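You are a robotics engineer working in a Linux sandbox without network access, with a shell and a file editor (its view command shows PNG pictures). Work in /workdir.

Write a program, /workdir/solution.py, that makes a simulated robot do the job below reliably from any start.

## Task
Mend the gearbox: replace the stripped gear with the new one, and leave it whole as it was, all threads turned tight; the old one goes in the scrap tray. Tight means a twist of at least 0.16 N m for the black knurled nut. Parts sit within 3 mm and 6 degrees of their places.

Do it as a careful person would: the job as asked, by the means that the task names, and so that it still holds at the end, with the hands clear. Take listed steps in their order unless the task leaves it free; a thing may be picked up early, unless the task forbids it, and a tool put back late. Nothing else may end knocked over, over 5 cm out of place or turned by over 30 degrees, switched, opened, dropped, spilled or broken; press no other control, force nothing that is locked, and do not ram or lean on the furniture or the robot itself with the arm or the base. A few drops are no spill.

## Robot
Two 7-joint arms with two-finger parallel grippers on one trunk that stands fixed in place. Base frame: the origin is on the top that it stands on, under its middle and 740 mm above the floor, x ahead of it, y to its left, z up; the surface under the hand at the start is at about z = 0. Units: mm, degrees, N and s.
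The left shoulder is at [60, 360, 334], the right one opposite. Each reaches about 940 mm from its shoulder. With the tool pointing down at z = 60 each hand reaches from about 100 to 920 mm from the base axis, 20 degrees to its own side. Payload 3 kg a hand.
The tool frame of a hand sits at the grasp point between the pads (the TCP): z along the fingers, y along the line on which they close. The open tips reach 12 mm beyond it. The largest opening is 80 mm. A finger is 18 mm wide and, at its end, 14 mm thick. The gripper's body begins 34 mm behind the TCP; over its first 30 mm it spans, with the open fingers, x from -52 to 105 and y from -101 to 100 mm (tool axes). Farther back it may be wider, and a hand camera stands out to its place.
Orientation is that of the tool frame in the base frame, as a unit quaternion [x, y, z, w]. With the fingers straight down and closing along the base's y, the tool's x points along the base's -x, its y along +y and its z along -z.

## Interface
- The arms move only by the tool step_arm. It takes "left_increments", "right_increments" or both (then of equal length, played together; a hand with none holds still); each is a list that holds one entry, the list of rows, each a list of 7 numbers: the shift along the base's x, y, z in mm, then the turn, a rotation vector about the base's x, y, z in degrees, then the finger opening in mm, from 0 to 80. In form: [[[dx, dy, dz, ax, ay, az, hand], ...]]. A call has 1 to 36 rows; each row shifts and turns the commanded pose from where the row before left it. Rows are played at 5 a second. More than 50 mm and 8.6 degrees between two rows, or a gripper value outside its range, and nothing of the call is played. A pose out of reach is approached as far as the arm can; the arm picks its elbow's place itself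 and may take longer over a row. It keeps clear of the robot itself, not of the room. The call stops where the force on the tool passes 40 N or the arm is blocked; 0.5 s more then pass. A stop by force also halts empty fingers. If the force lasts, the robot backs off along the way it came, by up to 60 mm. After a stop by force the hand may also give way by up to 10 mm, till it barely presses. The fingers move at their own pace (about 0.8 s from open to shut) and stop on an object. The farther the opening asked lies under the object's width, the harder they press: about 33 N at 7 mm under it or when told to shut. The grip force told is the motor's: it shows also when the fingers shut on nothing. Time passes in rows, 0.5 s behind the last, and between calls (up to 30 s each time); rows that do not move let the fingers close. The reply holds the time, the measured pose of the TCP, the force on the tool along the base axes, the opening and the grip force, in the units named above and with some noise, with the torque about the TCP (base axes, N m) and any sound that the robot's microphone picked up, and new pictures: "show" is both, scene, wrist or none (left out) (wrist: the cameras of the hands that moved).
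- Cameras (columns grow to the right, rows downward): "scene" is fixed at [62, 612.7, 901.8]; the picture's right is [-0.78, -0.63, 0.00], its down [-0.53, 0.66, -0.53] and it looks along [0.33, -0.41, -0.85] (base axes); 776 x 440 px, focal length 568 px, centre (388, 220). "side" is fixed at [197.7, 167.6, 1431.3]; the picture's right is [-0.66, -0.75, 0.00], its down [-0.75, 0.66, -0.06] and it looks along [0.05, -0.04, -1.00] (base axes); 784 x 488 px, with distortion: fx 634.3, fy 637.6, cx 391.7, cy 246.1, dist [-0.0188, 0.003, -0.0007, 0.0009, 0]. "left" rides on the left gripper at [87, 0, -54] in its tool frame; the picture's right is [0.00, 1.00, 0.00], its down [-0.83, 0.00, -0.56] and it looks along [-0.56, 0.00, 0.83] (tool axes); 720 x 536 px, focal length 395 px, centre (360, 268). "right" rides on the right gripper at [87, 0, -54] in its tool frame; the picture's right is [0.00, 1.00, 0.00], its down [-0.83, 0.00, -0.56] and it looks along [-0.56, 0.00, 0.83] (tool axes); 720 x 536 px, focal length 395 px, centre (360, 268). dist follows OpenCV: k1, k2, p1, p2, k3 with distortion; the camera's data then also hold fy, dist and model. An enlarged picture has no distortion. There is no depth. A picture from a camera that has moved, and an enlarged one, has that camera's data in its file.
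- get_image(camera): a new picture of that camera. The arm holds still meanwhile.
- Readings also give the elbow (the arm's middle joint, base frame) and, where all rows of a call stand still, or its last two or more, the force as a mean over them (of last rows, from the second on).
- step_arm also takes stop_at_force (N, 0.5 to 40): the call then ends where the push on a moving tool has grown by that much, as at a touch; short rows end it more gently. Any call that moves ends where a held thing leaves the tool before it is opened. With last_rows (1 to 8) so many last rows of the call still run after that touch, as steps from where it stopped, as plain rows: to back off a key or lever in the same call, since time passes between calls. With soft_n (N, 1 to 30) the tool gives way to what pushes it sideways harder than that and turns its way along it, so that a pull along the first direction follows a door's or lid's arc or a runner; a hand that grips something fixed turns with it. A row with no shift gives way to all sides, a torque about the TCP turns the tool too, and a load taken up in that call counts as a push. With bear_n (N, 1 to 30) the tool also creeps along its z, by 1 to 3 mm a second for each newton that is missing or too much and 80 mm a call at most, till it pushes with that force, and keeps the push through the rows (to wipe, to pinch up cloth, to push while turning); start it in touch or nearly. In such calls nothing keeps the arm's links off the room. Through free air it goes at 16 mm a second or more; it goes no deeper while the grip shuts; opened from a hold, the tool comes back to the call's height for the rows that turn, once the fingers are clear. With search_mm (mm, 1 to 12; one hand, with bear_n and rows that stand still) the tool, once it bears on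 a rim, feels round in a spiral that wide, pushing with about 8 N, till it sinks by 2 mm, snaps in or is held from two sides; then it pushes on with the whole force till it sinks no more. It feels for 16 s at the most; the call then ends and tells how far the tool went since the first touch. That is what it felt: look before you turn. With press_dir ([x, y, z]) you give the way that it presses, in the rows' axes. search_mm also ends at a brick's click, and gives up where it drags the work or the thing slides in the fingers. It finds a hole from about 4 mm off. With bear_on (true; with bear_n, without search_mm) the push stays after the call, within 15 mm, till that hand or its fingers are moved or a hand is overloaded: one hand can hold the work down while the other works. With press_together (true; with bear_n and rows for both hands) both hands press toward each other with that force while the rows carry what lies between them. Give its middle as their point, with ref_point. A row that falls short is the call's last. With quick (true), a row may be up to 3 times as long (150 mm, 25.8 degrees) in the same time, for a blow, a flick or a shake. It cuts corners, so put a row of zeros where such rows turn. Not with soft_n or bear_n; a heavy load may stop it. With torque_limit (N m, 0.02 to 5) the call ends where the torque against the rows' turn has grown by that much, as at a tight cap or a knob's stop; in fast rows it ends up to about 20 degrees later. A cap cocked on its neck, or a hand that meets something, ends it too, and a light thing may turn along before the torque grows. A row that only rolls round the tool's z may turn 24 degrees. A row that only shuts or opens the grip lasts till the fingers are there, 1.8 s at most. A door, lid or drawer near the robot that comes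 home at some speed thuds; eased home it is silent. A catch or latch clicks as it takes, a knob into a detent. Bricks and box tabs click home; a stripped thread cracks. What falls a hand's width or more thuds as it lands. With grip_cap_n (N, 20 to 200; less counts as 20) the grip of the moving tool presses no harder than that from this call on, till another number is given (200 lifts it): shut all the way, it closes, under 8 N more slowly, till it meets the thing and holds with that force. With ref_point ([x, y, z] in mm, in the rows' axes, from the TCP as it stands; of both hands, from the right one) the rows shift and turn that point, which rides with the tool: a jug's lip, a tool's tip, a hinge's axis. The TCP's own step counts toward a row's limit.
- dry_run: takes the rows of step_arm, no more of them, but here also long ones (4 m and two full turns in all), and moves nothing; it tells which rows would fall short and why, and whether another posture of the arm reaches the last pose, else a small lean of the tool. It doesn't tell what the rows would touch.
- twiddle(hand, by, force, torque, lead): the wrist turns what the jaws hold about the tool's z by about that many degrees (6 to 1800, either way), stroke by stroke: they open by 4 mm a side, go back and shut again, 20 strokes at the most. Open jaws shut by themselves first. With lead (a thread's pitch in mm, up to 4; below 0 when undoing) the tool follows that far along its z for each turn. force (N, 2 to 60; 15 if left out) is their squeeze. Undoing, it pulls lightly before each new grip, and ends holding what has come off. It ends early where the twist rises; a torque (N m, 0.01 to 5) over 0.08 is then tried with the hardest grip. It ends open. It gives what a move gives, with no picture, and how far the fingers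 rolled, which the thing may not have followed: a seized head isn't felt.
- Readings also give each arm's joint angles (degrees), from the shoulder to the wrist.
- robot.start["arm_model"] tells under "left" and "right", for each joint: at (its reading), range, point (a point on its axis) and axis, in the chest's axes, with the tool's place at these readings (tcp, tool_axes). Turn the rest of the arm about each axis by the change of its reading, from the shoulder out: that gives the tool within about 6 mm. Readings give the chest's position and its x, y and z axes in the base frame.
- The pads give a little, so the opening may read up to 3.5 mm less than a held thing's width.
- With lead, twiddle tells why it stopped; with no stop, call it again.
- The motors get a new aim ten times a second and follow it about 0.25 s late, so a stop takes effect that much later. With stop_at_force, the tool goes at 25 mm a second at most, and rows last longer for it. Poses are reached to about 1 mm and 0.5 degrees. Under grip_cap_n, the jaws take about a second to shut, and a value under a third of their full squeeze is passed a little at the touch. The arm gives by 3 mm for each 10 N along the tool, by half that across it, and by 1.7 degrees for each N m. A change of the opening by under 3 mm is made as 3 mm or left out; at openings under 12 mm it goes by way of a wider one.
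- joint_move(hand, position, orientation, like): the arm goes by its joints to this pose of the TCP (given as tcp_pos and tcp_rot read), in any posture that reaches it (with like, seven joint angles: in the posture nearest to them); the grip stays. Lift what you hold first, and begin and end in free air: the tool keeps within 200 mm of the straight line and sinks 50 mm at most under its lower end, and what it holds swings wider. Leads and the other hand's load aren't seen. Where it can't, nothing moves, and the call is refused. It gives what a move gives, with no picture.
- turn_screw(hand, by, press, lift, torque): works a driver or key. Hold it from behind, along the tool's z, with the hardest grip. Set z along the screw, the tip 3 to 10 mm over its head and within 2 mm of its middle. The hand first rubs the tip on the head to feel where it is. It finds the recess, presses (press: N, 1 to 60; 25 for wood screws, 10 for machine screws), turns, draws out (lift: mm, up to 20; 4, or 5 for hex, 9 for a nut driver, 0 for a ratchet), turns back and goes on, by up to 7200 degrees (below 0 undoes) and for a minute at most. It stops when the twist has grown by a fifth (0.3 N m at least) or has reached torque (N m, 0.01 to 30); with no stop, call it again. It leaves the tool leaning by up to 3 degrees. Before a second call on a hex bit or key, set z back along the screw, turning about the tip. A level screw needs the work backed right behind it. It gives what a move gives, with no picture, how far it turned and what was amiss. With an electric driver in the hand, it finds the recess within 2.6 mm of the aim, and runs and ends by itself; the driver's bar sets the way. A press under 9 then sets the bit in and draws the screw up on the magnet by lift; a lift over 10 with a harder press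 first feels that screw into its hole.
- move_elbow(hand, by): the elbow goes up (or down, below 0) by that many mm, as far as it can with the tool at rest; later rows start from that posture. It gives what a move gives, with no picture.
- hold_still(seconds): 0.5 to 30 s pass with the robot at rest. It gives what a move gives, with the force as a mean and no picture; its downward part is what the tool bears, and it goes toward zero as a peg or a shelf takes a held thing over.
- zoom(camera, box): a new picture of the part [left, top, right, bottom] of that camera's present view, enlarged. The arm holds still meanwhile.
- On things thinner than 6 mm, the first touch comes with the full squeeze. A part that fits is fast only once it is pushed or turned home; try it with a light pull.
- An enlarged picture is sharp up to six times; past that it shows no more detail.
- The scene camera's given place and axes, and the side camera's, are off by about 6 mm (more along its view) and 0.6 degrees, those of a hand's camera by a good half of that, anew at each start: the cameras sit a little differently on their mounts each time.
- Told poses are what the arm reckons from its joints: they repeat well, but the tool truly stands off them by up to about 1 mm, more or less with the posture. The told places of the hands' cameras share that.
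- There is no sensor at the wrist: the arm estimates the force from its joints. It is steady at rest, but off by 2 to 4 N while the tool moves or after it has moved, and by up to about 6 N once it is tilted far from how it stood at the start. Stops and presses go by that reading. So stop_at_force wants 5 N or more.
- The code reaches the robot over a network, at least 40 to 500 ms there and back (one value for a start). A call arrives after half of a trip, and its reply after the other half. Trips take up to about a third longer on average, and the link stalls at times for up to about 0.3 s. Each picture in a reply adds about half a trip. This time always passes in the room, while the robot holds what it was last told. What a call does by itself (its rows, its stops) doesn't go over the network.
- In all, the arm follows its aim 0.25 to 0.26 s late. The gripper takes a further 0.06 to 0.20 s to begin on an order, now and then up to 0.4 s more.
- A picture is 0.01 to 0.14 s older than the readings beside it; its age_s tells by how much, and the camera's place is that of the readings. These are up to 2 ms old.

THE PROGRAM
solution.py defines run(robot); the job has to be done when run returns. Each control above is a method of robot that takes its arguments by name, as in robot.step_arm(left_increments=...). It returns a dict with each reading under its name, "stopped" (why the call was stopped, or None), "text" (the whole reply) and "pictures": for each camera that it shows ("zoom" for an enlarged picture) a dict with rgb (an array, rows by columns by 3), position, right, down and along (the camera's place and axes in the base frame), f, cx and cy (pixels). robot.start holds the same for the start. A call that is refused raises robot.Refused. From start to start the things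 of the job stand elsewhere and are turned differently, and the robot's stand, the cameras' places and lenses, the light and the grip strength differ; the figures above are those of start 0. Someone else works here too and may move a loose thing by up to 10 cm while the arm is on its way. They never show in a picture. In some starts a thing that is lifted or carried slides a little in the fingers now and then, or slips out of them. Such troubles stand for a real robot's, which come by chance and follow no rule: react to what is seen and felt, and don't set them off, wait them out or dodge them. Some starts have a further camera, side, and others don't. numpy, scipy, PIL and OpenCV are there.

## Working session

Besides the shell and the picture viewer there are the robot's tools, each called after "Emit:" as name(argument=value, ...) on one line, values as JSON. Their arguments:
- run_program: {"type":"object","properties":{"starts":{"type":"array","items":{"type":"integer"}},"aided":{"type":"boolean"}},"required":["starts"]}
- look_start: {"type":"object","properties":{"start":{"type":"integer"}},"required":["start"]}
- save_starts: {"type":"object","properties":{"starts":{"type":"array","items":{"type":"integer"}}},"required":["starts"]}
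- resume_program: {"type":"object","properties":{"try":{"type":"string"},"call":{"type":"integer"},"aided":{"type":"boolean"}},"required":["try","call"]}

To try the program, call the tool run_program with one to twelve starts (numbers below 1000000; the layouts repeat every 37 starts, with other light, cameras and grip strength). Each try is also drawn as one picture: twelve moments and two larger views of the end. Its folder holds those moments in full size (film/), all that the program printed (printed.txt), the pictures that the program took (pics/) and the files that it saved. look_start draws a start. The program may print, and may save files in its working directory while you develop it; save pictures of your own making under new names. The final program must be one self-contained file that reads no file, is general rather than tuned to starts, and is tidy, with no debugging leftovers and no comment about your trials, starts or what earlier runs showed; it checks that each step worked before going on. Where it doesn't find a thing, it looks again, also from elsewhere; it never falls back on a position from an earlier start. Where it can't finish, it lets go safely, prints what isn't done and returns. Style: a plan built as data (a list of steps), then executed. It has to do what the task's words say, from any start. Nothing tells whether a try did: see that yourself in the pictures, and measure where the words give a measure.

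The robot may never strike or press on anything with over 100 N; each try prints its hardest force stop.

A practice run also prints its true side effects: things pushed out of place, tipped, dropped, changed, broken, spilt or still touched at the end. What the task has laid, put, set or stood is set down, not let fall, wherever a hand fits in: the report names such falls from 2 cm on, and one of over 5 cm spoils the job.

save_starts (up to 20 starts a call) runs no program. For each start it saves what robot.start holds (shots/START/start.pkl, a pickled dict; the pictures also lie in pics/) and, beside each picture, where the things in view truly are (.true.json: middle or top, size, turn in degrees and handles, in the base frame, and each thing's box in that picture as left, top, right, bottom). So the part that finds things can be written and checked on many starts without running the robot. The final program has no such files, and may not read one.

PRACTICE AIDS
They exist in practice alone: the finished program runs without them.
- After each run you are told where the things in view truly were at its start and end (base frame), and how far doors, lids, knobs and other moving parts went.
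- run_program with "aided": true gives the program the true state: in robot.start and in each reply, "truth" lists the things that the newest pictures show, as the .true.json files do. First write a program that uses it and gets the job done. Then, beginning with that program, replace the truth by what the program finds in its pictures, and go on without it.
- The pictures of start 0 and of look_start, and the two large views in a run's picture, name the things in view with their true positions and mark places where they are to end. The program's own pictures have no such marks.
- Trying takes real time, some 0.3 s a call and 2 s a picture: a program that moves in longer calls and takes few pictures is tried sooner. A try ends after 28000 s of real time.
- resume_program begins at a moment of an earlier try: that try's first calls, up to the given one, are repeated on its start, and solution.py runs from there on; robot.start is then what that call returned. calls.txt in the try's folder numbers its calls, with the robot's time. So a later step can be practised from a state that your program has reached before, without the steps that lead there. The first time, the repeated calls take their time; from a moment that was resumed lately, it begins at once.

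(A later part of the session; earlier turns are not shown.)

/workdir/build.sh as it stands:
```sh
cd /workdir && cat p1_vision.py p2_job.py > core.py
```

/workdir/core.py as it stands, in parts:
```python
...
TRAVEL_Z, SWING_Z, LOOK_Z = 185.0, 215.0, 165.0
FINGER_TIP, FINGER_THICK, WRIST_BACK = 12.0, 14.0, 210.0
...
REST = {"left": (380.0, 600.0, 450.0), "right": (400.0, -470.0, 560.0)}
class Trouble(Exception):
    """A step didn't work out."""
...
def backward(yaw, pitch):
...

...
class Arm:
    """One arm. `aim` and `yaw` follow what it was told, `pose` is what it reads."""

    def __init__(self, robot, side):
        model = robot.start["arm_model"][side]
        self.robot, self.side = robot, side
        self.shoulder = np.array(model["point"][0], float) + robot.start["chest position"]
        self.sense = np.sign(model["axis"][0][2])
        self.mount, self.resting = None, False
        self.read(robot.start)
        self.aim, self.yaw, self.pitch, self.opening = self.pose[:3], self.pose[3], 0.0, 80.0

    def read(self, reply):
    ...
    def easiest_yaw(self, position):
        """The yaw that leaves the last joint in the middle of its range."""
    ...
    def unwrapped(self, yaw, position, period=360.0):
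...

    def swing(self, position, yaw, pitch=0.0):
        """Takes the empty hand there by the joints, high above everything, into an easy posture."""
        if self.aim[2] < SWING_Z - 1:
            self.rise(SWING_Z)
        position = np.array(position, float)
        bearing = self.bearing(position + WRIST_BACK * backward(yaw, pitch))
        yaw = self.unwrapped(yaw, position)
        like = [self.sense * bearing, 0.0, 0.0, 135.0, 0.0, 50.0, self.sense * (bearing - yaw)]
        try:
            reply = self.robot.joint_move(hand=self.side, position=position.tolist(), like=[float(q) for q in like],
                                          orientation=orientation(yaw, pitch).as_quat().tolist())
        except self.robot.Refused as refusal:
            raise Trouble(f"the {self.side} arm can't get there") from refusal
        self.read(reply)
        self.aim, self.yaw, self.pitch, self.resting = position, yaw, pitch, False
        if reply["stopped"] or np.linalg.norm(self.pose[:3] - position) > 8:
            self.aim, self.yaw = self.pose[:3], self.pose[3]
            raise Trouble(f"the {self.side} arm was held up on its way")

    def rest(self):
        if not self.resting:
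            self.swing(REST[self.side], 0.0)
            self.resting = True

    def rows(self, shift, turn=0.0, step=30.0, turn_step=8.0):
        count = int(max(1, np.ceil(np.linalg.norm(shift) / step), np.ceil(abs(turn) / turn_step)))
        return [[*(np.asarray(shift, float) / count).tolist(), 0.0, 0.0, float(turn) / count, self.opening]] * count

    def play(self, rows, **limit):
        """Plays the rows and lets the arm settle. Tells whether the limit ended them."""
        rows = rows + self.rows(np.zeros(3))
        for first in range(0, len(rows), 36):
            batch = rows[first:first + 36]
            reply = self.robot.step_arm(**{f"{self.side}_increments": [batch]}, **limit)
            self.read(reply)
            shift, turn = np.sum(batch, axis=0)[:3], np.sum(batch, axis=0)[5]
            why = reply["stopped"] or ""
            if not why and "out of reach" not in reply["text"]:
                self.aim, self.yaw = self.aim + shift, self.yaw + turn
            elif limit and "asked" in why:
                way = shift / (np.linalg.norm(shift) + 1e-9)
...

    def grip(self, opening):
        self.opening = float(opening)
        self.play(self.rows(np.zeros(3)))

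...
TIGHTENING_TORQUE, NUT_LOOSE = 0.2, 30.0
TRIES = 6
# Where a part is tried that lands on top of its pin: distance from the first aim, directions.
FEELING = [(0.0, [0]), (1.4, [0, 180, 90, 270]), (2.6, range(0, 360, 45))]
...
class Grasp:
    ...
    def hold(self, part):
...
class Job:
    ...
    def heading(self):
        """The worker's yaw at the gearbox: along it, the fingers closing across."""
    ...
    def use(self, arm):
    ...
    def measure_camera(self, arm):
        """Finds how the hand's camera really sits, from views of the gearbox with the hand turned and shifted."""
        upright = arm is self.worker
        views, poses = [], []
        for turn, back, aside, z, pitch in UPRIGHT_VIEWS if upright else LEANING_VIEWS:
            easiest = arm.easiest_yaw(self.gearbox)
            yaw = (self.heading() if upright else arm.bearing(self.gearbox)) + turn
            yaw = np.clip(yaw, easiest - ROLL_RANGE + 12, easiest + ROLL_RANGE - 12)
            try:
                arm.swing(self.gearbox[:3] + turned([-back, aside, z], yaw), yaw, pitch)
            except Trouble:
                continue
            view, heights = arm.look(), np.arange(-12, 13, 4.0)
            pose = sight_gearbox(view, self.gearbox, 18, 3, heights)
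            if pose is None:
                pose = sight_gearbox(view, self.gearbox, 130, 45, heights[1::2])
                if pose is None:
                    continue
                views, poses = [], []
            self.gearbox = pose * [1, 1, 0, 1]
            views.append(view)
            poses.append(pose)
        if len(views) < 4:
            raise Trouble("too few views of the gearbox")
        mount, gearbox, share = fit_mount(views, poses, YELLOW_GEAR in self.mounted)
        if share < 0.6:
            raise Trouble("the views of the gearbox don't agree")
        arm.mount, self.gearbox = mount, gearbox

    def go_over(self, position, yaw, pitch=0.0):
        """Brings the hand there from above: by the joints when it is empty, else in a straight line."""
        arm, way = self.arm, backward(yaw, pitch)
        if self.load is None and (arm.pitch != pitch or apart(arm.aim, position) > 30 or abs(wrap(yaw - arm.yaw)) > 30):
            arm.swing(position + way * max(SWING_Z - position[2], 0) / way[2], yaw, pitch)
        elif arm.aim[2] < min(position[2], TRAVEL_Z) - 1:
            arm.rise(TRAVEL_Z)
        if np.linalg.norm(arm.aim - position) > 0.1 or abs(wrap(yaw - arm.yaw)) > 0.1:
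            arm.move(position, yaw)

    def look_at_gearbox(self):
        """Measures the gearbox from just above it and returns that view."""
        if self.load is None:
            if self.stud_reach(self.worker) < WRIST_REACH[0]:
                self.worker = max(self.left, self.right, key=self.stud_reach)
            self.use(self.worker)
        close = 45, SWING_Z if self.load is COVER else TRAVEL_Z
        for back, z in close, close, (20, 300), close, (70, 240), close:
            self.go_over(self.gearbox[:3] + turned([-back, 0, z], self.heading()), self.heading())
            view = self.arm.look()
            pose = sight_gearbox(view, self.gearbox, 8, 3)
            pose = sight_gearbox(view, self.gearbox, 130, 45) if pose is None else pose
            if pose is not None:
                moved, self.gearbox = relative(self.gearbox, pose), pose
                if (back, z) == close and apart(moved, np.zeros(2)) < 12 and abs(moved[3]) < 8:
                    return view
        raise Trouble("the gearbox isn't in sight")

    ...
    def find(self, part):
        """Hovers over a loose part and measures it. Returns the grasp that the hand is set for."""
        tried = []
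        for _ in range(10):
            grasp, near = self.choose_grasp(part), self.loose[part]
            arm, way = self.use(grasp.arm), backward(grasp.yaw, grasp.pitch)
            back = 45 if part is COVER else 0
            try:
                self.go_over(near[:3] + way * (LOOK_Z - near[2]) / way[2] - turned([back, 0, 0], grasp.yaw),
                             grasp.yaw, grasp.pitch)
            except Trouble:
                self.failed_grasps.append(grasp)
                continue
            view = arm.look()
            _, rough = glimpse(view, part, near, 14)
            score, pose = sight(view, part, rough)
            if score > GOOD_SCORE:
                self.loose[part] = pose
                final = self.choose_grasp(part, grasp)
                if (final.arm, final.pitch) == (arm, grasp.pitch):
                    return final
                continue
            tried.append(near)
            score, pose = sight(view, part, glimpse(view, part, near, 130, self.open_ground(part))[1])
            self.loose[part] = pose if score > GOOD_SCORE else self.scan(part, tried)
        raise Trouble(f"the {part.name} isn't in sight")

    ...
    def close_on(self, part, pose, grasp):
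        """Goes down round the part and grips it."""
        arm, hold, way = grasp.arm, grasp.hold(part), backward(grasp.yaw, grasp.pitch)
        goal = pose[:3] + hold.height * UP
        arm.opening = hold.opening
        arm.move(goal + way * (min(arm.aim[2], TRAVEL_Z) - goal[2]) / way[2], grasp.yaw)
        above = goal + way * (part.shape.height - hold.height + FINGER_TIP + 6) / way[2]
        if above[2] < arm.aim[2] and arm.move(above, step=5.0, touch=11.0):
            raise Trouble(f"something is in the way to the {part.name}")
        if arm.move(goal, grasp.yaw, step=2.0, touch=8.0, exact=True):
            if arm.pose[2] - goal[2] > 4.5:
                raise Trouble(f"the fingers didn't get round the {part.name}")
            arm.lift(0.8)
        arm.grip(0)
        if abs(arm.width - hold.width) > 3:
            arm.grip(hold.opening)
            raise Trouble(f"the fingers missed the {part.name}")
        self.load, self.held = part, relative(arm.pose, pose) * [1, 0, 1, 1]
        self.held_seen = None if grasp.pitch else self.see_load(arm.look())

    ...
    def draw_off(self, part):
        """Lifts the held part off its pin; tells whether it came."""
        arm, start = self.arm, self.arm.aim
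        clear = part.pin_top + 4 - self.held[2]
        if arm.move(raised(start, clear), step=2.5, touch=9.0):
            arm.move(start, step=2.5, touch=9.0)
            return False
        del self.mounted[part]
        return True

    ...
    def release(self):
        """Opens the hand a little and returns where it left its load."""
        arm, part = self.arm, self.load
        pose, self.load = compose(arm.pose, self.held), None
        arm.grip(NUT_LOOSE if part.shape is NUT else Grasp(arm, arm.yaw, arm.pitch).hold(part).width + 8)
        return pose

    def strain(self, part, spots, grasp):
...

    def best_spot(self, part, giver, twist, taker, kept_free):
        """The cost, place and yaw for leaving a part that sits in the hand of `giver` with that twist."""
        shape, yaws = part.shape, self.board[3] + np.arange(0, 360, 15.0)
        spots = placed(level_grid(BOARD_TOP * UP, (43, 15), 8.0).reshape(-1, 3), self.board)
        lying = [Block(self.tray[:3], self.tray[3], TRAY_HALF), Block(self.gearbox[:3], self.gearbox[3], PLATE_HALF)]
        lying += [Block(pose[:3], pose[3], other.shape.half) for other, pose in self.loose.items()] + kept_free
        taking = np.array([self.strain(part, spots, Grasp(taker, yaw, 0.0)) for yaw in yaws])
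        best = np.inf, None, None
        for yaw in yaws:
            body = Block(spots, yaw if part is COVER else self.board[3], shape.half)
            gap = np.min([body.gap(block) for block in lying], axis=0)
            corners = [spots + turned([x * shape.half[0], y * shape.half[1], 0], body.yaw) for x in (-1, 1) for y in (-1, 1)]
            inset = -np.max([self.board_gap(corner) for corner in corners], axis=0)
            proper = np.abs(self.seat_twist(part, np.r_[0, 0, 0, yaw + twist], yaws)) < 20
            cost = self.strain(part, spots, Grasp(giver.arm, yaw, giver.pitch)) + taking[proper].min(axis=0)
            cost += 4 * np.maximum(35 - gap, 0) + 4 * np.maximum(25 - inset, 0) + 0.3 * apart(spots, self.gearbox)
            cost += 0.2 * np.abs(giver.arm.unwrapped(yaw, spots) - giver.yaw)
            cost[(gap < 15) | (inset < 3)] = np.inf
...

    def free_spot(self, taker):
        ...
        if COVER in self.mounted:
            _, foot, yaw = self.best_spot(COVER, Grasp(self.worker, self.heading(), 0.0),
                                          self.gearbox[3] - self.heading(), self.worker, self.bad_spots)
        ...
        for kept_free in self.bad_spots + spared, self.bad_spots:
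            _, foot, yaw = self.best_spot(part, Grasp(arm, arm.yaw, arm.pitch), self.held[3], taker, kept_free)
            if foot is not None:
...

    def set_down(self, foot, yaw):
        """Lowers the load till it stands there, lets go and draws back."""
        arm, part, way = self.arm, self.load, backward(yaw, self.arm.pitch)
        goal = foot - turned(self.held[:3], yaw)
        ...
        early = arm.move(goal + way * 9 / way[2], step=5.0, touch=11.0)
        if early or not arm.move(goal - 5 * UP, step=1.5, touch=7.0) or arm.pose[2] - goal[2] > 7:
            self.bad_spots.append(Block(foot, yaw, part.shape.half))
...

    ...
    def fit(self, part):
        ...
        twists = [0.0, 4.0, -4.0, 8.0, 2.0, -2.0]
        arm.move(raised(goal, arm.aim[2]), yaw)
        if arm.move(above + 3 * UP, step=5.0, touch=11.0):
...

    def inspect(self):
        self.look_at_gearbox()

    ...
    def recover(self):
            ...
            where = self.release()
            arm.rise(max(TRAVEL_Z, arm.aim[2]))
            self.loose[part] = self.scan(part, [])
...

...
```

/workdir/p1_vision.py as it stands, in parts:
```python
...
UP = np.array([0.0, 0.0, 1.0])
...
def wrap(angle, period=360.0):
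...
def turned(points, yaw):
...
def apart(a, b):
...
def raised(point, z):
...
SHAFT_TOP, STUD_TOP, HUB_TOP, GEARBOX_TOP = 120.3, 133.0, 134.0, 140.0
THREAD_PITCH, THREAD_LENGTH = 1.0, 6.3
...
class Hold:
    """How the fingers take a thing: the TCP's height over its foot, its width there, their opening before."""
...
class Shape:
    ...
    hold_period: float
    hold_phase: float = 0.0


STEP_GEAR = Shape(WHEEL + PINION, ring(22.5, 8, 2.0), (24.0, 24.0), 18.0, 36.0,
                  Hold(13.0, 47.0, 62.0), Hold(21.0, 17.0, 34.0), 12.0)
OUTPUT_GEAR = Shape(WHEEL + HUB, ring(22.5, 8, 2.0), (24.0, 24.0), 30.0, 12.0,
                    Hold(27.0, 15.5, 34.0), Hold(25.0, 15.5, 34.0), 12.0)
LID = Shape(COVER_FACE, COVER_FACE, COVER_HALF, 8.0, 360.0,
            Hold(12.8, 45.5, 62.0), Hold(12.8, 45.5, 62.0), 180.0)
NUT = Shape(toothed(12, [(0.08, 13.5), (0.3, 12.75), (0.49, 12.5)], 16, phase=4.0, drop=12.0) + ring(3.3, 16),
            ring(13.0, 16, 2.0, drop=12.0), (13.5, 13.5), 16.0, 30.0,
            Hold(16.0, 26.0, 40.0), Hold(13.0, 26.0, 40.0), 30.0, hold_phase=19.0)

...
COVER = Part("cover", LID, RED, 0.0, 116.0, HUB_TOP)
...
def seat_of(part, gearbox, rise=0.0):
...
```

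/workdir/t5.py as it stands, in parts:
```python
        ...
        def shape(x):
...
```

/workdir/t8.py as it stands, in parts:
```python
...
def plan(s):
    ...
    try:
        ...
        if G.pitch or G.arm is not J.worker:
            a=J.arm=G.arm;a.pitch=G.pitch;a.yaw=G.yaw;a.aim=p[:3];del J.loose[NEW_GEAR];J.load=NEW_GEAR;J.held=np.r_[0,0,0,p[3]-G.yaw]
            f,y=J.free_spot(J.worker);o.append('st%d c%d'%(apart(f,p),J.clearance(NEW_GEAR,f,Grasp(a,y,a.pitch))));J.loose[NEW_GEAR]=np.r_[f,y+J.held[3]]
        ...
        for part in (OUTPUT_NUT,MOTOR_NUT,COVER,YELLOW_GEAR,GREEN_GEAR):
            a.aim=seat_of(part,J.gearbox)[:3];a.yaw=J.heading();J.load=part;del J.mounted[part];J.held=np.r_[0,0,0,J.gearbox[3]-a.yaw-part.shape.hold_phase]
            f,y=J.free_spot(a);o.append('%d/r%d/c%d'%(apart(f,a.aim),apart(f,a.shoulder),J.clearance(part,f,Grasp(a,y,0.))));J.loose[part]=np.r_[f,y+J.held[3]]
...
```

```bash
cd /workdir; cut -c1-250 runs/023_start1/trace.txt | head -75
```

```text
   0    0.0  survey 
   1    2.3   . l join  p [379.4, 600.5, 450.4] F [-0.3, -1.4, -1.9] Mz 0.0 op 80.0 [-36 -29  -1 130   0  79 -37]  
   2    5.1   . r join  p [330.3, 50.0, 519.7] F [-0.9, -0.1, -0.9] Mz 0.22 op 80.0 [ 69  -6 -16  96  10  98  54]  
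   3    5.1   read_overview 
   3    5.1    glimpse new gear [338.  22.  12.] (200.00, 410.00) -> (0.84, [230. 282.  12.   0.])
   3    5.1   read_overview  -> True
   3    5.1  bring_within_reach new gear
   3    5.1   choose_grasp new gear
   3    5.1   choose_grasp  -> <left y-36 p40>
   3    5.1   take new gear
   3    5.1    find new gear
   3    5.1     choose_grasp new gear
   3    5.1     choose_grasp  -> <left y-36 p40>
   4   10.6     . r join  p [399.9, -469.9, 560.0] F [-0.2, 0.5, -0.6] Mz 0.22 op 80.0 [-19 -33   1 117   1  96 -19]  
   4   10.6     measure_camera left
   5   14.2      . l join  p [307.7, 27.0, 269.5] F [-0.5, 0.2, -1.2] Mz -0.07 op 80.0 [ 46   0   7 126   0  84   0]  
   6   14.2      sight_gearbox [308.  27.   0. 254.] 18 3 [-12.  -8.  -4.   0.   4.   8.  12.] -> [306.8  24.2  -0.1 253.6]
   7   16.6      . l join  p [306.5, 24.1, 249.9] F [0.1, -1.1, -2.4] Mz 0.05 op 80.0 [ 50  -3  12 134 -20  74 -33]  
   8   16.6      sight_gearbox [306.8  24.2  -0.  253.6] 18 3 [-12.  -8.  -4.   0.   4.   8.  12.] -> [305.3  26.2   0.1 253.6]
   9   19.9      . l join  p [305.3, 26.3, 249.5] F [0.8, -0.3, 0.5] Mz -0.25 op 80.0 [ 52  -4  -6 134  20  74  32]  
  10   19.9      sight_gearbox [305.3  26.2   0.  253.6] 18 3 [-12.  -8.  -4.   0.   4.   8.  12.] -> [310.1  23.9  -0.  253.7]
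  11   22.5      . l join  p [350.7, 53.2, 230.3] F [-0.1, -2.5, 0.3] Mz -0.11 op 80.0 [ 52  11  -4 119  -3  90  -4]  
  12   22.5      sight_gearbox [310.1  23.9  -0.  253.7] 18 3 [-12.  -8.  -4.   0.   4.   8.  12.] -> [307.2  24.1   0.1 253.6]
  13   24.9      . l join  p [266.7, -5.5, 230.1] F [-0.4, -1.0, -0.4] Mz -0.16 op 80.0 [ 51  11   8 120   2  90   5]  
  14   24.9      sight_gearbox [307.2  24.1   0.  253.6] 18 3 [-12.  -8.  -4.   0.   4.   8.  12.] -> [307.3  24.2  -0.7 253.7]
  14   24.9      fit_mount ([306.8  24.2  -0.1 253.6], [305.3  26.2   0.1 253.6], [310.1  23.9  -0.  253.7], [307.2  24.1   0.1 253.6], [307.3  24.2  -0.7 253.7]) True -> ([ 1.7 -2.8  0.3 -0.3  0.3 -0.1], [308.7  27.2   0.  253.7], 0.88)
  15   27.4     . l join  p [367.9, 182.5, 215.0] F [2.6, -1.7, -0.8] Mz 0.03 op 80.0 [ 35   2  -4 134  -3  84  -3]  
  16   29.1     . l step [-33.9  24.7 -50.   -0. ] p [333.5, 206.3, 164.7] F [0.9, -2.1, 0.0] Mz -0.12 op 80.0   
  17   29.1     glimpse new gear [230. 282.  12.   0.] 14 -> (0.85, [228. 284.  12.   0.])
  17   29.1     sight new gear [228. 284.  12.   0.] -> (0.74, [227.5 283.4  12.   32.1])
  17   29.1     choose_grasp new gear <left y-36 p40>
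  17   29.1     choose_grasp  -> <left y-40 p40>
  17   29.1    find  -> <left y-40 p40>
  17   29.1    close_on new gear [227.5 283.4  12.   32.1] <left y-40 p40>
  18   31.4     . l step [-21.4   5.8   0.   -3.9] p [312.8, 212.4, 164.8] F [0.7, -1.9, -0.4] Mz -0.06 op 34.3   
  19   38.7     . l step [ -75.3   63.  -117.     0. ] 11.0 p [237.7, 274.1, 47.6] F [0.4, -0.3, 1.3] Mz 0.0 op 34.3   
  20   42.0     . l step [-10.2   9.3 -14.6   0. ] 8.0 p [229.8, 282.0, 35.0] F [0.3, -1.0, 2.5] Mz -0.24 op 34.3  ose now lies on the row's line, as far along as the tool got 
  21   43.2     . l step [0.  0.  0.8 0. ] p [229.5, 281.6, 36.1] F [0.1, -0.5, 0.9] Mz -0.16 op 34.3   
  22   44.9     . l step [0. 0. 0. 0.] p [229.6, 281.5, 36.2] F [0.4, -1.2, 2.1] Mz -0.09 op 16.0   
  23   47.3    . l step [ 95.2 -79.7 148.    0. ] p [324.8, 202.1, 183.9] F [0.2, -2.1, -0.5] Mz -0.12 op 16.0   
  23   47.3   free_spot right
  23   47.3   free_spot  -> ([ 402. -114.   12.], -90.00)
  23   47.3   set_down [ 402. -114.   12.] -90.00
  24   52.0    . l step [  77.9 -444.9    0.   -50.1] p [397.6, -216.3, 183.2] F [-1.0, -1.4, -2.4] Mz 0.11 op 16.0   left hand out of reach, approached as far as the arm can: row 16 (row 16: the arm is stretched; short by 28.0 mm and 3.0 degrees)
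  24   52.0    TROUBLE in set_down : out of the left arm's reach
  24   52.0  recover 
  25   53.4   . l step [ 0.1 -1.5  1.8  0. ] p [396.9, -216.4, 185.5] F [-1.6, -1.7, -1.7] Mz -0.04 op 16.0   
  25   53.4  bring_within_reach new gear
  25   53.4   take new gear
  25   53.4   free_spot right
  25   53.4   free_spot  -> ([ 402. -114.   12.], -90.00)
  25   53.4   set_down [ 402. -114.   12.] -90.00
  26   54.8    . l step [  4.3 -23.9   0.   -3. ] p [396.9, -216.5, 185.5] F [-1.6, -1.7, -1.7] Mz -0.05 op 16.0   left hand out of reach, approached as far as the arm can: row 1 (row 1: the arm is stretched; short by 25.0 mm and 3.0 degrees)
  26   54.8    TROUBLE in set_down : out of the left arm's reach
  26   54.8  recover 
  27   56.0   . l step [0. 0. 0. 0.] p [396.9, -216.5, 185.5] F [-1.6, -1.7, -1.7] Mz -0.05 op 16.0   
  27   56.0  bring_within_reach new gear
  27   56.0   take new gear
  27   56.0   free_spot right
  27   56.0   free_spot  -> ([ 402. -114.   12.], -90.00)
  27   56.0   set_down [ 402. -114.   12.] -90.00
  28   57.5    . l step [  5.1 -25.2  -0.5  -3. ] p [396.9, -216.4, 184.6] F [-2.0, -1.0, -1.1] Mz -0.05 op 16.0   left hand out of reach, approached as far as the arm can: row 1 (row 1: the arm is stretched; short by 25.0 mm and 3.0 degrees)
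  28   57.5    TROUBLE in set_down : out of the left arm's reach
  28   57.5  recover 
  29   58.8   . l step [ 0.  -0.3  0.4  0. ] p [397.0, -216.7, 185.8] F [-1.8, -0.9, -0.7] Mz -0.18 op 16.0   
  29   58.8  bring_within_reach new gear
  29   58.8   take new gear
  29   58.8   free_spot right
  29   58.8   free_spot  -> ([ 402. -114.   12.], -90.00)
  29   58.8   set_down [ 402. -114.   12.] -90.00
  30   60.4    . l step [  5.1 -25.    0.   -2.9] p [397.3, -217.1, 185.5] F [-1.1, -2.7, -1.1] Mz 0.01 op 16.0   left hand out of reach, approached as far as the arm can: row 1 (row 1: the arm is stretched; short by 25.0 mm and 3.0 degrees)
  30   60.4    TROUBLE in set_down : out of the left arm's reach
  30   60.4  recover 
  31   61.7   . l step [0. 0. 0. 0.] p [397.3, -217.0, 185.5] F [-1.1, -2.7, -1.1] Mz 0.01 op 16.0   
  31   61.7  bring_within_reach new gear
```

```bash
cd /workdir && cut -c1-220 runs/023_start17/trace.txt | awk '$1>=22 && $1<=44 || $1>=84 && $1<=99' 
```

```text
  22   41.0     . r step [0. 0. 0. 0.] p [227.3, 227.9, 34.3] F [-1.4, 0.5, 3.8] Mz 0.05 op 16.4   
  23   43.1    . r step [ 39.9   7.3 151.3   0. ] p [267.2, 234.4, 184.7] F [-1.5, -0.6, 0.5] Mz -0.21 op 16.4   
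  23   43.1   free_spot right
  23   43.1   free_spot  -> ([375.8 -64.9  12. ], 87.00)
  23   43.1   set_down [375.8 -64.9  12. ] 87.00
  24   47.0    . r step [ 107.5 -339.1    0.  -103.3] p [375.0, -105.2, 184.3] F [-1.7, 1.5, -0.1] Mz -0.02 op 16.4   
  25   53.8    . r step [   2.    37.9 -141.7    0. ] 11.0 p [378.2, -65.7, 43.2] F [-1.0, -0.2, 0.2] Mz 0.0 op 16.4   
  26   56.4    . r step [  0.1   2.4 -14.    0. ] 7.0 p [377.8, -64.3, 34.3] F [-1.3, -1.2, 1.7] Mz 0.06 op 16.4  ose now lies on the row's line, as far along as the tool got 
  27   57.4    . r step [0.  0.  0.6 0. ] p [377.7, -64.5, 35.1] F [-1.6, -0.8, 0.4] Mz -0.02 op 16.4   
  27   57.4    release 
  28   58.7     . r step [0. 0. 0. 0.] p [377.7, -64.5, 35.1] F [-1.6, -0.8, 0.5] Mz -0.02 op 25.4   
  28   58.7    release  -> [377.7 -64.4  12.8 -80.5]
  29   60.8    . r step [ -2.1 -40.2 150.4   0. ] p [375.1, -104.5, 185.1] F [-2.1, 0.6, -1.7] Mz 0.02 op 25.4   
  29   60.8  unscrew nut at the output end
  29   60.8   grip_nut nut at the output end 0
  29   60.8    look_at_gearbox 
  30   62.1     . r step [-0.4 -8.  30.   0. ] p [375.0, -113.3, 214.9] F [-1.3, 0.5, -1.8] Mz -0.08 op 25.4   
  31   63.8     . r join  p [370.8, 75.8, 214.4] F [-1.1, -2.4, 0.5] Mz 0.06 op 25.4 [ 46   7   8 129  -1  45 -43]  
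  32   64.9     . r step [  0.   0. -30.   0.] p [371.0, 74.9, 185.3] F [-1.1, -0.4, 0.5] Mz 0.0 op 25.4   
  33   64.9     sight_gearbox [364.3 119.6   0.  278.9] 8 3 -> [364.1 120.    0.  278.9]
  33   64.9    look_at_gearbox  -> ..
  33   64.9    close_on nut at the output end [377.   38.  124.  278.9] <right y58 p0>
  34   67.3     . r step [  5.7 -37.2   0.  -41. ] p [377.2, 38.1, 184.8] F [-1.6, 0.9, 0.1] Mz -0.09 op 40.2   
  35   69.4     . r step [  0.   0. -27.   0.] 11.0 p [377.2, 38.1, 157.7] F [-0.3, -0.6, 1.3] Mz -0.04 op 40.2   
  36   72.0     . r step [ -0.2  -0.1 -17.7  -0.1] 8.0 p [377.2, 38.2, 139.9] F [-0.8, 0.1, 1.0] Mz -0.03 op 40.2   
  37   73.3     . r step [0. 0. 0. 0.] p [377.4, 37.7, 139.7] F [1.1, -0.8, 1.0] Mz -0.05 op 25.7   
  38   73.3     see_load 
  38   73.3      sight_held nut at the output end [377.4  37.7 124.  278.9] -> (0.78, [376.8  36.9 124.  279.2])
  38   73.3     see_load  -> [ -1.    0.  -15.7 221.2]
  38   73.3   grip_nut  -> [ 57.9 237.9]
  38   73.3   turn_nut nut at the output end 180.00
  39   76.2    . r step [  0.    0.    0.5 180. ] p [375.7, 34.6, 140.7] F [-5.9, -13.2, 5.0] Mz 0.01 op 25.4   
  39   76.2   turn_nut  -> False
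  39   76.2   regrip_nut nut at the output end 57.91
  40   80.6    . r step [   0.     0.    -0.3 -179.9] p [377.6, 38.0, 140.7] F [-0.6, -0.4, 0.4] Mz 0.09 op 37.4   
  41   81.6    . r step [-0.6 -0.  -0.2  0. ] p [376.6, 37.6, 140.7] F [-0.2, -0.3, 0.0] Mz 0.09 op 37.4   
  42   83.1    . r step [0. 0. 0. 0.] p [377.1, 37.3, 140.7] F [1.6, -2.1, 1.0] Mz 0.0 op 25.4   
  42   83.1   turn_nut nut at the output end 180.00
  43   85.6    . r step [  0.    0.    0.5 180. ] p [375.3, 34.7, 141.2] F [-5.6, -13.0, 3.8] Mz -0.03 op 25.4   
  43   85.6   turn_nut  -> False
  43   85.6   regrip_nut nut at the output end 57.91
  44   90.1    . r step [   0.     0.     0.2 -180. ] p [376.6, 37.7, 141.4] F [-1.2, -0.5, 1.6] Mz -0.1 op 38.6   
  84  183.2    . r step [-0.2 -0.  -3.5  0. ] p [376.7, 37.4, 145.9] F [-0.8, -0.3, 2.0] Mz 0.0 op 38.6   
  85  184.7    . r step [0. 0. 0. 0.] p [377.9, 36.5, 145.7] F [1.4, -3.0, 1.3] Mz 0.07 op 25.7   
  85  184.7   turn_nut nut at the output end 180.00
  86  187.2    . r step [  0.    0.    0.5 180. ] p [376.5, 34.3, 146.0] F [-1.5, -7.9, -0.3] Mz 0.06 op 25.7   
  86  187.2   turn_nut  -> False
  86  187.2   regrip_nut nut at the output end 57.91
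  87  191.5    . r step [   0.     0.     3.3 -180. ] p [377.2, 37.6, 149.8] F [-1.4, -1.1, 0.9] Mz 0.18 op 37.4   
  88  192.6    . r step [-0.2  0.4 -3.5  0. ] p [376.8, 38.2, 145.5] F [-1.1, -0.5, 1.2] Mz 0.04 op 37.4   
  89  194.0    . r step [0. 0. 0. 0.] p [377.8, 37.2, 146.7] F [1.3, -3.3, 0.8] Mz 0.04 op 25.4   
  89  194.0   turn_nut nut at the output end 180.00
  90  196.5    . r step [  0.    0.    0.5 180. ] p [376.4, 34.1, 146.8] F [-2.9, -14.2, 3.3] Mz -0.07 op 25.4   
  90  196.5   turn_nut  -> False
  90  196.5   draw_off nut at the output end
  91  198.2    . r step [0.  0.  9.4 0. ] 9.0 p [376.6, 37.6, 156.4] F [-1.3, -0.2, -0.8] Mz -0.15 op 25.4   
  91  198.2   draw_off  -> True
  92  199.5   . r step [ 0.   0.  32.3  0. ] p [376.3, 38.0, 188.5] F [-1.0, -0.5, -0.9] Mz 0.01 op 25.4   
  92  199.5  put_aside nut at the output end
  92  199.5   take nut at the output end
  92  199.5   free_spot right
  92  199.5   free_spot  -> ([ 379.6 -145.2   12. ], 222.00)
  92  199.5   set_down [ 379.6 -145.2   12. ] 222.00
  93  202.1    . r step [   4.2 -182.7    0.   -15.9] p [380.4, -144.6, 188.5] F [0.4, 1.7, 0.1] Mz -0.01 op 25.4   
  94  209.0    . r step [   0.     0.  -148.3    0. ] 11.0 p [380.7, -144.8, 41.4] F [-1.7, -0.4, 0.7] Mz -0.09 op 25.4   
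  95  211.9    . r step [  0.   0. -14.   0.] 7.0 p [380.8, -144.4, 29.0] F [-2.3, -1.9, 5.3] Mz -0.02 op 25.4   
  95  211.9    TROUBLE in set_down : the nut at the output end found no firm stand
  95  211.9  recover 
  96  214.0   . r step [  0.    0.  162.3   0. ] p [380.0, -144.9, 190.2] F [-1.1, -1.7, -1.2] Mz -0.1 op 25.4   
  96  214.0  put_aside nut at the output end
  96  214.0   take nut at the output end
  96  214.0   free_spot right
  96  214.0   free_spot  -> ([232.   94.9  12. ], 12.00)
  96  214.0   set_down [232.   94.9  12. ] 12.00
  97  220.6    . r step [-147.6  240.1    0.  -210. ] p [231.7, 95.8, 189.9] F [0.6, -2.4, -1.3] Mz -0.08 op 25.4   
  98  227.5    . r step [   0.     0.  -148.3    0. ] 11.0 p [232.1, 95.8, 43.3] F [-1.0, 0.7, 1.5] Mz 0.06 op 25.4   
  99  230.4    . r step [  0.   0. -14.   0.] 7.0 p [232.1, 95.4, 29.5] F [-0.7, -0.4, 1.3] Mz -0.07 op 25.4   
  99  230.4    TROUBLE in set_down : the nut at the output end found no firm stand
  99  230.4  recover 
```

```bash
cd /workdir && grep -n -A1 "turn_nut nut" runs/023_start13/trace.txt | grep " step" | cut -c1-140 | head -6; grep -n "sight_held\|see_load  \|fit_mount\|sight_gearbox.* 8 3\|close_on" runs/023_start13/trace.txt | cut -c1-60,61-330; grep -n "fit_mount" runs/023_start17/trace.txt | cut -c1-330;  cut -c1-150 runs/023_start13/trace.txt | awk '$1>=36 && $1<=46'
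```

```text
72-  41   78.2    . l step [  0.    0.    0.5 180. ] p [273.5, -172.2, 140.5] F [1.9, -0.6, -0.1] Mz 0.09 op 25.5   
78-  44   85.8    . l step [  0.    0.    0.5 180. ] p [272.9, -172.2, 141.4] F [-0.8, 0.0, 1.2] Mz 0.07 op 25.5   
85-  48   94.2    . l step [  0.    0.    0.5 180. ] p [273.3, -171.8, 140.8] F [2.7, -2.0, -0.4] Mz 0.0 op 25.5   
92-  52  102.6    . l step [  0.    0.    0.5 180. ] p [273.0, -172.0, 142.1] F [-0.1, -0.9, 0.4] Mz 0.04 op 25.5   
99-  56  110.8    . l step [  0.    0.    0.5 180. ] p [272.1, -172.2, 142.5] F [-3.4, -3.8, -1.9] Mz -0.01 op 25.5   
106-  60  119.0    . l step [  0.    0.    0.5 180. ] p [272.7, -172.1, 142.6] F [3.4, -0.2, 0.7] Mz 0.06 op 25.5   
28:  16   30.0      fit_mount ([ 312.5 -103.8   -3.5  239.8], [309.4 -97.5  -3.9 239.6], [ 319.6 -103.    -3.7  239.6], [ 312.3 -105.1   -3.5  239.7], [ 311.  -105.4   -3.6  239.7], [ 311.7 -105.1   -3.9  239.7]) True -> ([-1.1 -2.4 -6.5  0.1  0.2 -0.2], [ 314.5 -100.2    0.   240. ], 0.80)
36:  19   34.1    close_on new gear [275.1 227.2  12.   26. ] <left y-46 p28>
60:  35   67.8     sight_gearbox [ 314.5 -100.2    0.   240. ] 8 3 -> [ 314.1 -100.3    0.   240. ]
62:  35   67.8    close_on nut at the output end [ 272.6 -172.2  124.   240. ] <left y-161 p0>
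68:  40   75.7      sight_held nut at the output end [ 272.7 -172.4  124.   240. ] -> (0.79, [ 272.9 -172.4  124.   240.8])
69:  40   75.7     see_load  -> [ -0.3   0.1 -16.1 402.1]
27:  15   25.0      fit_mount ([366.2 118.4  -6.2 278.7], [364.8 117.7  -6.7 278.6], [364.1 121.6  -6.4 278.7], [366.2 119.6  -6.1 278.6], [366.4 119.9  -5.4 279. ], [366.5 119.8  -6.3 278.8]) True -> ([ 3.1  4.1 -5.1  0.1 -0.2 -0.3], [364.3 119.6   0.  278.9], 0.89)
  36   69.9     . l step [ -64.4 -111.     0.   -41. ] p [272.3, -172.1, 184.7] F [0.8, 0.2, -0.9] Mz -0.02 op 40.0   
  37   71.8     . l step [  0.   0. -27.   0.] 11.0 p [273.0, -172.1, 157.8] F [-0.7, -0.8, 0.3] Mz 0.0 op 40.0   
  38   74.4     . l step [ -0.4  -0.1 -17.8   0.1] 8.0 p [272.8, -172.4, 140.1] F [-0.3, -0.8, 0.4] Mz 0.01 op 40.0   
  39   75.7     . l step [0. 0. 0. 0.] p [272.6, -172.4, 140.1] F [-1.6, 1.5, 2.9] Mz 0.02 op 25.5   
  40   75.7     see_load 
  40   75.7      sight_held nut at the output end [ 272.7 -172.4  124.   240. ] -> (0.79, [ 272.9 -172.4  124.   240.8])
  40   75.7     see_load  -> [ -0.3   0.1 -16.1 402.1]
  40   75.7   grip_nut  -> [-161.   19.]
  40   75.7   turn_nut nut at the output end 180.00
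  41   78.2    . l step [  0.    0.    0.5 180. ] p [273.5, -172.2, 140.5] F [1.9, -0.6, -0.1] Mz 0.09 op 25.5   
  41   78.2   turn_nut  -> False
  41   78.2   regrip_nut nut at the output end -161.03
  42   82.1    . l step [   0.     0.    -0.2 -180.1] p [273.0, -172.3, 140.7] F [0.9, -1.0, -0.3] Mz -0.05 op 38.5   
  43   83.5    . l step [0. 0. 0. 0.] p [273.0, -172.3, 140.7] F [1.2, -1.4, -0.2] Mz -0.06 op 25.5   
  43   83.5   turn_nut nut at the output end 180.00
  44   85.8    . l step [  0.    0.    0.5 180. ] p [272.9, -172.2, 141.4] F [-0.8, 0.0, 1.2] Mz 0.07 op 25.5   
  44   85.8   turn_nut  -> False
  44   85.8   regrip_nut nut at the output end -161.03
  45   89.8    . l step [   0.    0.    0. -180.] p [273.0, -171.9, 141.5] F [0.1, -1.4, -0.7] Mz 0.03 op 38.5   
  46   90.7    . l step [-0.4 -0.3 -0.5  0. ] p [272.1, -172.1, 140.5] F [0.3, -0.9, -0.4] Mz 0.07 op 38.5   
```

```bash
cd /workdir && python3 - <<'E'
s=open('p2_job.py').read()
def rep(a,b,c=1):
    global s
    assert s.count(a)>=1,a
    s=s.replace(a,b)
def between(a,b,new):
    global s
    i=s.index(a);j=s.index(b,i)
    s=s[:i]+new+s[j:]
rep('''"""One arm. `aim` and `yaw` follow what it was told, `pose` is what it reads."""''','''"""One arm: `pose` and `width` are what it reads, `pitch` and `opening` what it was told."""''')
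rep('''        self.mount, self.resting = None, False
        self.read(robot.start)
        self.aim, self.yaw, self.pitch, self.opening = self.pose[:3], self.pose[3], 0.0, 80.0
''','''        self.mount, self.resting, self.pitch, self.opening = None, False, 0.0, 80.0
        self.read(robot.start)
''')
between("    def swing(self","    def grip(self",'''    def swing(self, position, yaw, pitch=0.0):
        """Takes the empty hand there by the joints, high above everything, into an easy posture."""
        self.rise(SWING_Z)
        position = np.array(position, float)
        bearing = self.bearing(position + WRIST_BACK * backward(yaw, pitch))
        yaw = self.unwrapped(yaw, position)
        like = [self.sense * bearing, 0.0, 0.0, 135.0, 0.0, 50.0, self.sense * (bearing - yaw)]
        try:
            reply = self.robot.joint_move(hand=self.side, position=position.tolist(), like=[float(q) for q in like],
                                          orientation=orientation(yaw, pitch).as_quat().tolist())
        except self.robot.Refused as refusal:
            raise Trouble(f"the {self.side} arm can't get there") from refusal
        self.read(reply)
        self.pitch, self.resting = pitch, False
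        if reply["stopped"] or np.linalg.norm(self.pose[:3] - position) > 8:
            raise Trouble(f"the {self.side} arm was held up on its way")

    def rest(self):
        if not self.resting:
            self.swing(REST[self.side], 0.0)
            self.resting = True

    def rows(self, shift=(0, 0, 0), turn=0.0, step=30.0, turn_step=8.0):
        count = int(max(1, np.ceil(np.linalg.norm(shift) / step), np.ceil(abs(turn) / turn_step)))
        return [[*(np.asarray(shift, float) / count).tolist(), 0.0, 0.0, float(turn) / count, self.opening]] * count

    def play(self, rows, **limit):
        """Plays the rows and lets the arm settle. Tells whether the limit ended them."""
        rows = rows + self.rows()
        for first in range(0, len(rows), 36):
            reply = self.robot.step_arm(**{f"{self.side}_increments": [rows[first:first + 36]]}, **limit)
            self.read(reply)
            if reply["stopped"]:
                if limit and "asked" in reply["stopped"]:
                    return True
                raise Trouble(reply["stopped"])
        return False

    def move(self, position, yaw=None, step=30.0, touch=None):
        """A straight move. With `touch` it ends at that force, and tells whether it did."""
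        turn = 0.0 if yaw is None else self.unwrapped(yaw, position) - self.pose[3]
        if self.play(self.rows(position - self.pose[:3], turn, step), **{"stop_at_force": touch} if touch else {}):
            return True
        if np.linalg.norm(self.pose[:3] - position) > 6:
            raise Trouble(f"the {self.side} arm doesn't reach that far")
        return False

    def lift(self, by, **options):
        return self.move(self.pose[:3] + by * UP, **options)

    def rise(self, z):
        if self.pose[2] < z - 2:
            self.lift(z - self.pose[2])

''')
rep("self.play(self.rows(np.zeros(3)))","self.play(self.rows())")
between("    def go_over(","    def look_at_gearbox(",'''    def go_over(self, position, yaw, pitch=0.0):
        """Brings the hand there from above: by the joints when it is empty, else in a straight line."""
        arm = self.arm
        if self.load is None and (arm.pitch != pitch or apart(arm.pose, position) > 30 or abs(wrap(yaw - arm.pose[3])) > 30):
            arm.swing(raised(position, max(position[2], SWING_Z)), yaw, pitch)
        arm.rise(min(position[2], TRAVEL_Z))
        if np.linalg.norm(arm.pose[:3] - position) > 2 or abs(wrap(yaw - arm.pose[3])) > 1:
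            arm.move(position, yaw)

''')
between("            arm, way = self.use(grasp.arm)","            except Trouble:\n                self.failed",'''            arm, back = self.use(grasp.arm), 30 if part is COVER else 0
            try:
                self.go_over(raised(near, LOOK_Z) - turned([back, 0, 0], grasp.yaw), grasp.yaw, grasp.pitch)
''')
between("        arm, hold, way = grasp.arm","            if arm.pose[2] - goal[2] > 4.5",'''        arm, hold = grasp.arm, grasp.hold(part)
        goal, above = pose[:3] + hold.height * UP, pose[:3] + (part.shape.height + FINGER_TIP + 8) * UP
        arm.opening = hold.opening
        arm.move(raised(goal, min(arm.pose[2], TRAVEL_Z)), grasp.yaw)
        if arm.move(above, step=5.0, touch=11.0):
            raise Trouble(f"something is in the way to the {part.name}")
        if arm.move(goal, grasp.yaw, step=2.0, touch=8.0):
''')
rep("arm, start = self.arm, self.arm.aim","arm, start = self.arm, self.arm.pose[:3]")
rep('''        if arm.move(raised(start, clear), step=2.5, touch=9.0):
            arm.move(start, step=2.5, touch=9.0)''','''        if arm.move(raised(start, clear), step=2.5, touch=9.0):
            arm.move(start, step=2.5, touch=12.0)''')
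rep("Grasp(arm, arm.yaw, arm.pitch)","Grasp(arm, arm.pose[3], arm.pitch)")
between("        arm, part, way = self.arm, self.load","        if early or not",'''        arm, part = self.arm, self.load
        goal = foot - turned(self.held[:3], yaw)
        self.go_over(raised(goal, TRAVEL_Z), yaw, arm.pitch)
        early = arm.move(goal + 9 * UP, step=5.0, touch=11.0)
''')
rep("cost += 0.2 * np.abs(giver.arm.unwrapped(yaw, spots) - giver.yaw)","cost += 0.2 * np.abs(giver.arm.unwrapped(yaw, spots) - giver.yaw) + 0.2 * apart(spots, source)")
rep("def best_spot(self, part, giver, twist, taker, kept_free):","def best_spot(self, part, source, giver, twist, taker, kept_free):")
rep("+ 0.3 * apart(spots, self.gearbox)","+ 0.15 * apart(spots, self.gearbox)")
rep("self.best_spot(COVER, Grasp(","self.best_spot(COVER, self.gearbox, Grasp(")
rep("self.best_spot(part, Grasp(","self.best_spot(part, arm.pose, Grasp(")
between("        arm.move(raised(goal, arm.aim[2]), yaw)","    def inspect(",'''        arm.move(raised(goal, arm.pose[2]), yaw)
        if arm.move(above + 3 * UP, step=5.0, touch=11.0):
            raise Trouble(f"something is in the way of the {part.name}")
        arm.move(above, yaw)
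        while True:
            arm.lift(goal[2] - 4 - arm.pose[2], step=1.5, touch=9.0)
            short = arm.pose[2] - goal[2]
            if short < part.shape.play:
                break
            on_teeth = part.shape in (STEP_GEAR, OUTPUT_GEAR) and short < 12
            (twists if on_teeth else shifts).pop(0)
            if not (shifts and twists):
                raise Trouble(f"the {part.name} doesn't go on")
            if on_teeth:
                arm.lift(2.5)
                arm.move(arm.pose[:3], yaw + twists[0])
            else:
                arm.lift(above[2] + 1.5 - arm.pose[2], step=3.0)
                arm.move(above + shifts[0], yaw + twists[0])
        arm.lift(0.6)
        self.release()
        self.mounted[part] = rise
        arm.rise(TRAVEL_Z)

    def grip_nut(self, nut, way):
        """Grips a nut on its stud for a half turn that way, the fingers clear of the hub at both ends."""
        self.look_at_gearbox()
        pose = seat_of(nut, self.gearbox, np.clip(self.mounted[nut], 0, THREAD_LENGTH))
        yaws = pose[3] + NUT.hold_phase + np.arange(-720, 720, NUT.period)
        yaw = min(yaws[np.abs(wrap(yaws - pose[3], 180)) < 46],
                  key=lambda start: abs(start + 90 * way - self.worker.easiest_yaw(pose)))
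        self.close_on(nut, pose, Grasp(self.worker, yaw, 0.0))
        return yaw

    def turn_nut(self, nut, by, speed=22.5, **limit):
        """Turns the held nut, following its thread. Tells whether the limit ended the turn, and where the axis is."""
        arm, before = self.arm, self.arm.pose
        ended = arm.play(arm.rows(by / 360 * THREAD_PITCH * UP, by, turn_step=speed), **limit)
        self.mounted[nut] += (arm.pose[3] - before[3]) / 360 * THREAD_PITCH
        return ended, (before[:3] + arm.pose[:3]) / 2

    def regrip_nut(self, nut, axis, yaw):
        """Lets go of the nut, swings the fingers back above the hub and grips it again."""
        arm = self.arm
        goal = raised(axis, nut.seat_z + np.clip(self.mounted[nut], 0, THREAD_LENGTH) + NUT.hold.height)
        arm.opening = NUT_LOOSE
        rows = arm.rows() + arm.rows((HUB_TOP + FINGER_TIP + 3 - arm.pose[2]) * UP)
        arm.opening = NUT.hold.opening - 2
        arm.play(rows + arm.rows() + arm.rows(turn=yaw - arm.pose[3], turn_step=23.0))
        arm.move(goal, yaw, step=5.0)
        arm.grip(0)
        if abs(arm.width - NUT.hold.width) > 3:
            raise Trouble(f"the fingers missed the {nut.name}")

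    def unscrew(self, nut):
        """Turns the nut till it is free and lifts it off."""
        if nut not in self.mounted:
            return
        yaw = self.grip_nut(nut, 1)
        while self.mounted[nut] < 2 * THREAD_LENGTH:
            _, axis = self.turn_nut(nut, 180.0)
            if self.mounted[nut] > THREAD_LENGTH + 0.6 and self.draw_off(nut):
                self.arm.rise(TRAVEL_Z)
                return
            self.regrip_nut(nut, axis, yaw)
        raise Trouble(f"the {nut.name} doesn't come off")

    def tighten(self, nut):
        """Runs the nut down till it resists twice in a row, then gives it a last firm twist."""
        yaw, resisted = self.grip_nut(nut, -1), False
        while self.mounted[nut] > -2.5:
            speed = 22.5 if self.mounted[nut] > 1.3 else 6.0 if resisted else 12.0
            ended, axis = self.turn_nut(nut, -180.0, speed, torque_limit=TIGHTENING_TORQUE)
            if ended and resisted and yaw - self.arm.pose[3] < 45:
                self.turn_nut(nut, -12.0, 4.0)
                self.release()
                self.mounted[nut] = 0.0
                self.check_height(nut)
                return
            resisted = ended
            self.regrip_nut(nut, axis, yaw)
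        raise Trouble(f"the {nut.name} doesn't get tight")

    def check_height(self, part):
        """Feels with shut fingers whether the part's top is as low as it should be."""
        arm = self.arm
        top = seat_of(part, self.gearbox)[:3] + (part.shape.height + FINGER_TIP) * UP
        arm.rise(top[2] + 12)
        arm.grip(0)
        touched = arm.move(top - 4 * UP, step=1.5, touch=8.0)
        high = arm.pose[2] - top[2]
        arm.rise(TRAVEL_Z)
        if not touched or high > 2.0:
            raise Trouble(f"the {part.name} doesn't sit right")

''')
rep("arm.rise(max(TRAVEL_Z, arm.aim[2]))","arm.rise(TRAVEL_Z)")
assert 'aim' not in s.replace('first aim','') and 'arm.yaw' not in s, [l for l in s.split('\n') if 'aim' in l or 'arm.yaw' in l]
open('p2_job.py','w').write(s)
s=open('p1_vision.py').read()
rep("    hold_phase: float = 0.0\n","    hold_phase: float = 0.0\n    play: float = 1.7\n")
rep("Hold(12.8, 45.5, 62.0), 180.0)","Hold(12.8, 45.5, 62.0), 180.0, play=4.8)")
rep("hold_phase=19.0)","hold_phase=19.0, play=3.6)")
open('p1_vision.py','w').write(s)
s=open('t8.py').read()
s=s.replace("a.yaw=G.yaw;a.aim=p[:3]","a.pose=np.r_[p[:3],G.yaw]").replace("a.aim=seat_of(part,J.gearbox)[:3];a.yaw=J.heading()","a.pose=np.r_[seat_of(part,J.gearbox)[:3],J.heading()]").replace("a.yaw","a.pose[3]").replace("a.aim","a.pose")
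open('t8.py','w').write(s)
E
sh build.sh; python3 -m pyflakes core.py 2>&1 | head; python3 t8.py | cut -c1-130 | awk '{print $1,$2,$3,$4,$6,$7,$8,$(NF-6),$(NF-5),$(NF-4),$(NF-3),$(NF-2),$(NF-1)}' | paste - -
```

```text
python3.13: No module named pyflakes
0 r l p40 c20 st151 c21 30 6 20 32 27 22	1 r l p40 c37 st64 c27 25 22 23 29 28 25
2 r l p28 c20 st366 c24 26 23 23 34 30 25	3 r r p0 c59 135/r465/c25 174/r537/c25 22 14 22 32 14 25
4 r r p0 c3 96/r363/c25 269/r426/c24 3 25 21 39 13 25	5 r l p40 c54 st102 c26 40 22 23 28 25 13
6 r l p28 c24 st389 c27 23 13 16 30 24 13	7 r l p40 c21 st142 c46 49 11 22 23 24 26
8 l l p0 c14 154/r508/c31 140/r428/c26 14 21 16 65 27 31	9 l l p40 c20 st449 c16 15 11 25 21 23 20
10 r r p-15 c14 st24 c30 20 32 13 25 23 26	11 l l p40 c43 st130 c22 26 23 14 25 33 38
12 l l p0 c30 312/r420/c38 271/r362/c25 30 14 26 25 25 38	13 l l p28 c38 st93 c18 23 16 19 29 28 24
14 l l p40 c62 st155 c6 25 22 17 21 19 22	15 r l p28 c44 st64 c23 33 14 26 30 24 25
16 l l p40 c24 st147 c21 23 14 12 21 14 23	17 r r p-15 c8 st116 c30 24 21 14 30 24 29
18 r r p-15 c12 st159 c35 16 27 47 35 26 13	19 l l p40 c46 st120 c30 24 25 14 28 17 24
20 r r p0 c10 102/r361/c24 254/r360/c24 10 30 11 28 24 24	21 r r p0 c28 99/r374/c29 265/r464/c25 28 14 30 24 25 29
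22 r l p40 c57 st92 c24 21 11 15 25 88 31	23 r r p0 c3 96/r414/c25 131/r712/c24 3 25 26 29 24 23
24 l l p40 c91 st119 c33 35 26 13 27 29 28	25 r r p-15 c7 st128 c34 32 11 30 21 22 29
26 l l p40 c28 st70 c17 35 19 25 25 25 24	27 r l p40 c22 st137 c34 37 13 20 27 26 24
28 l l p40 c34 st121 c14 13 8 16 27 24 24	29 r r p-15 c34 st73 c37 15 10 22 25 24 25
30 r r p-15 c26 st94 c32 22 21 16 31 23 25	31 l l p28 c30 st432 c23 7 26 19 23 24 23
32 r r p0 c26 97/r429/c25 310/r368/c27 26 25 14 25 17 23	33 l l p40 c46 st116 c30 28 22 16 26 24 30
34 r r p0 c22 98/r382/c21 107/r710/c31 22 22 17 24 31 21	35 r l p28 c12 st198 c28 14 14 21 35 28 26
36 r l p40 c20 st450 c26 21 12 21 26 26 25	
```

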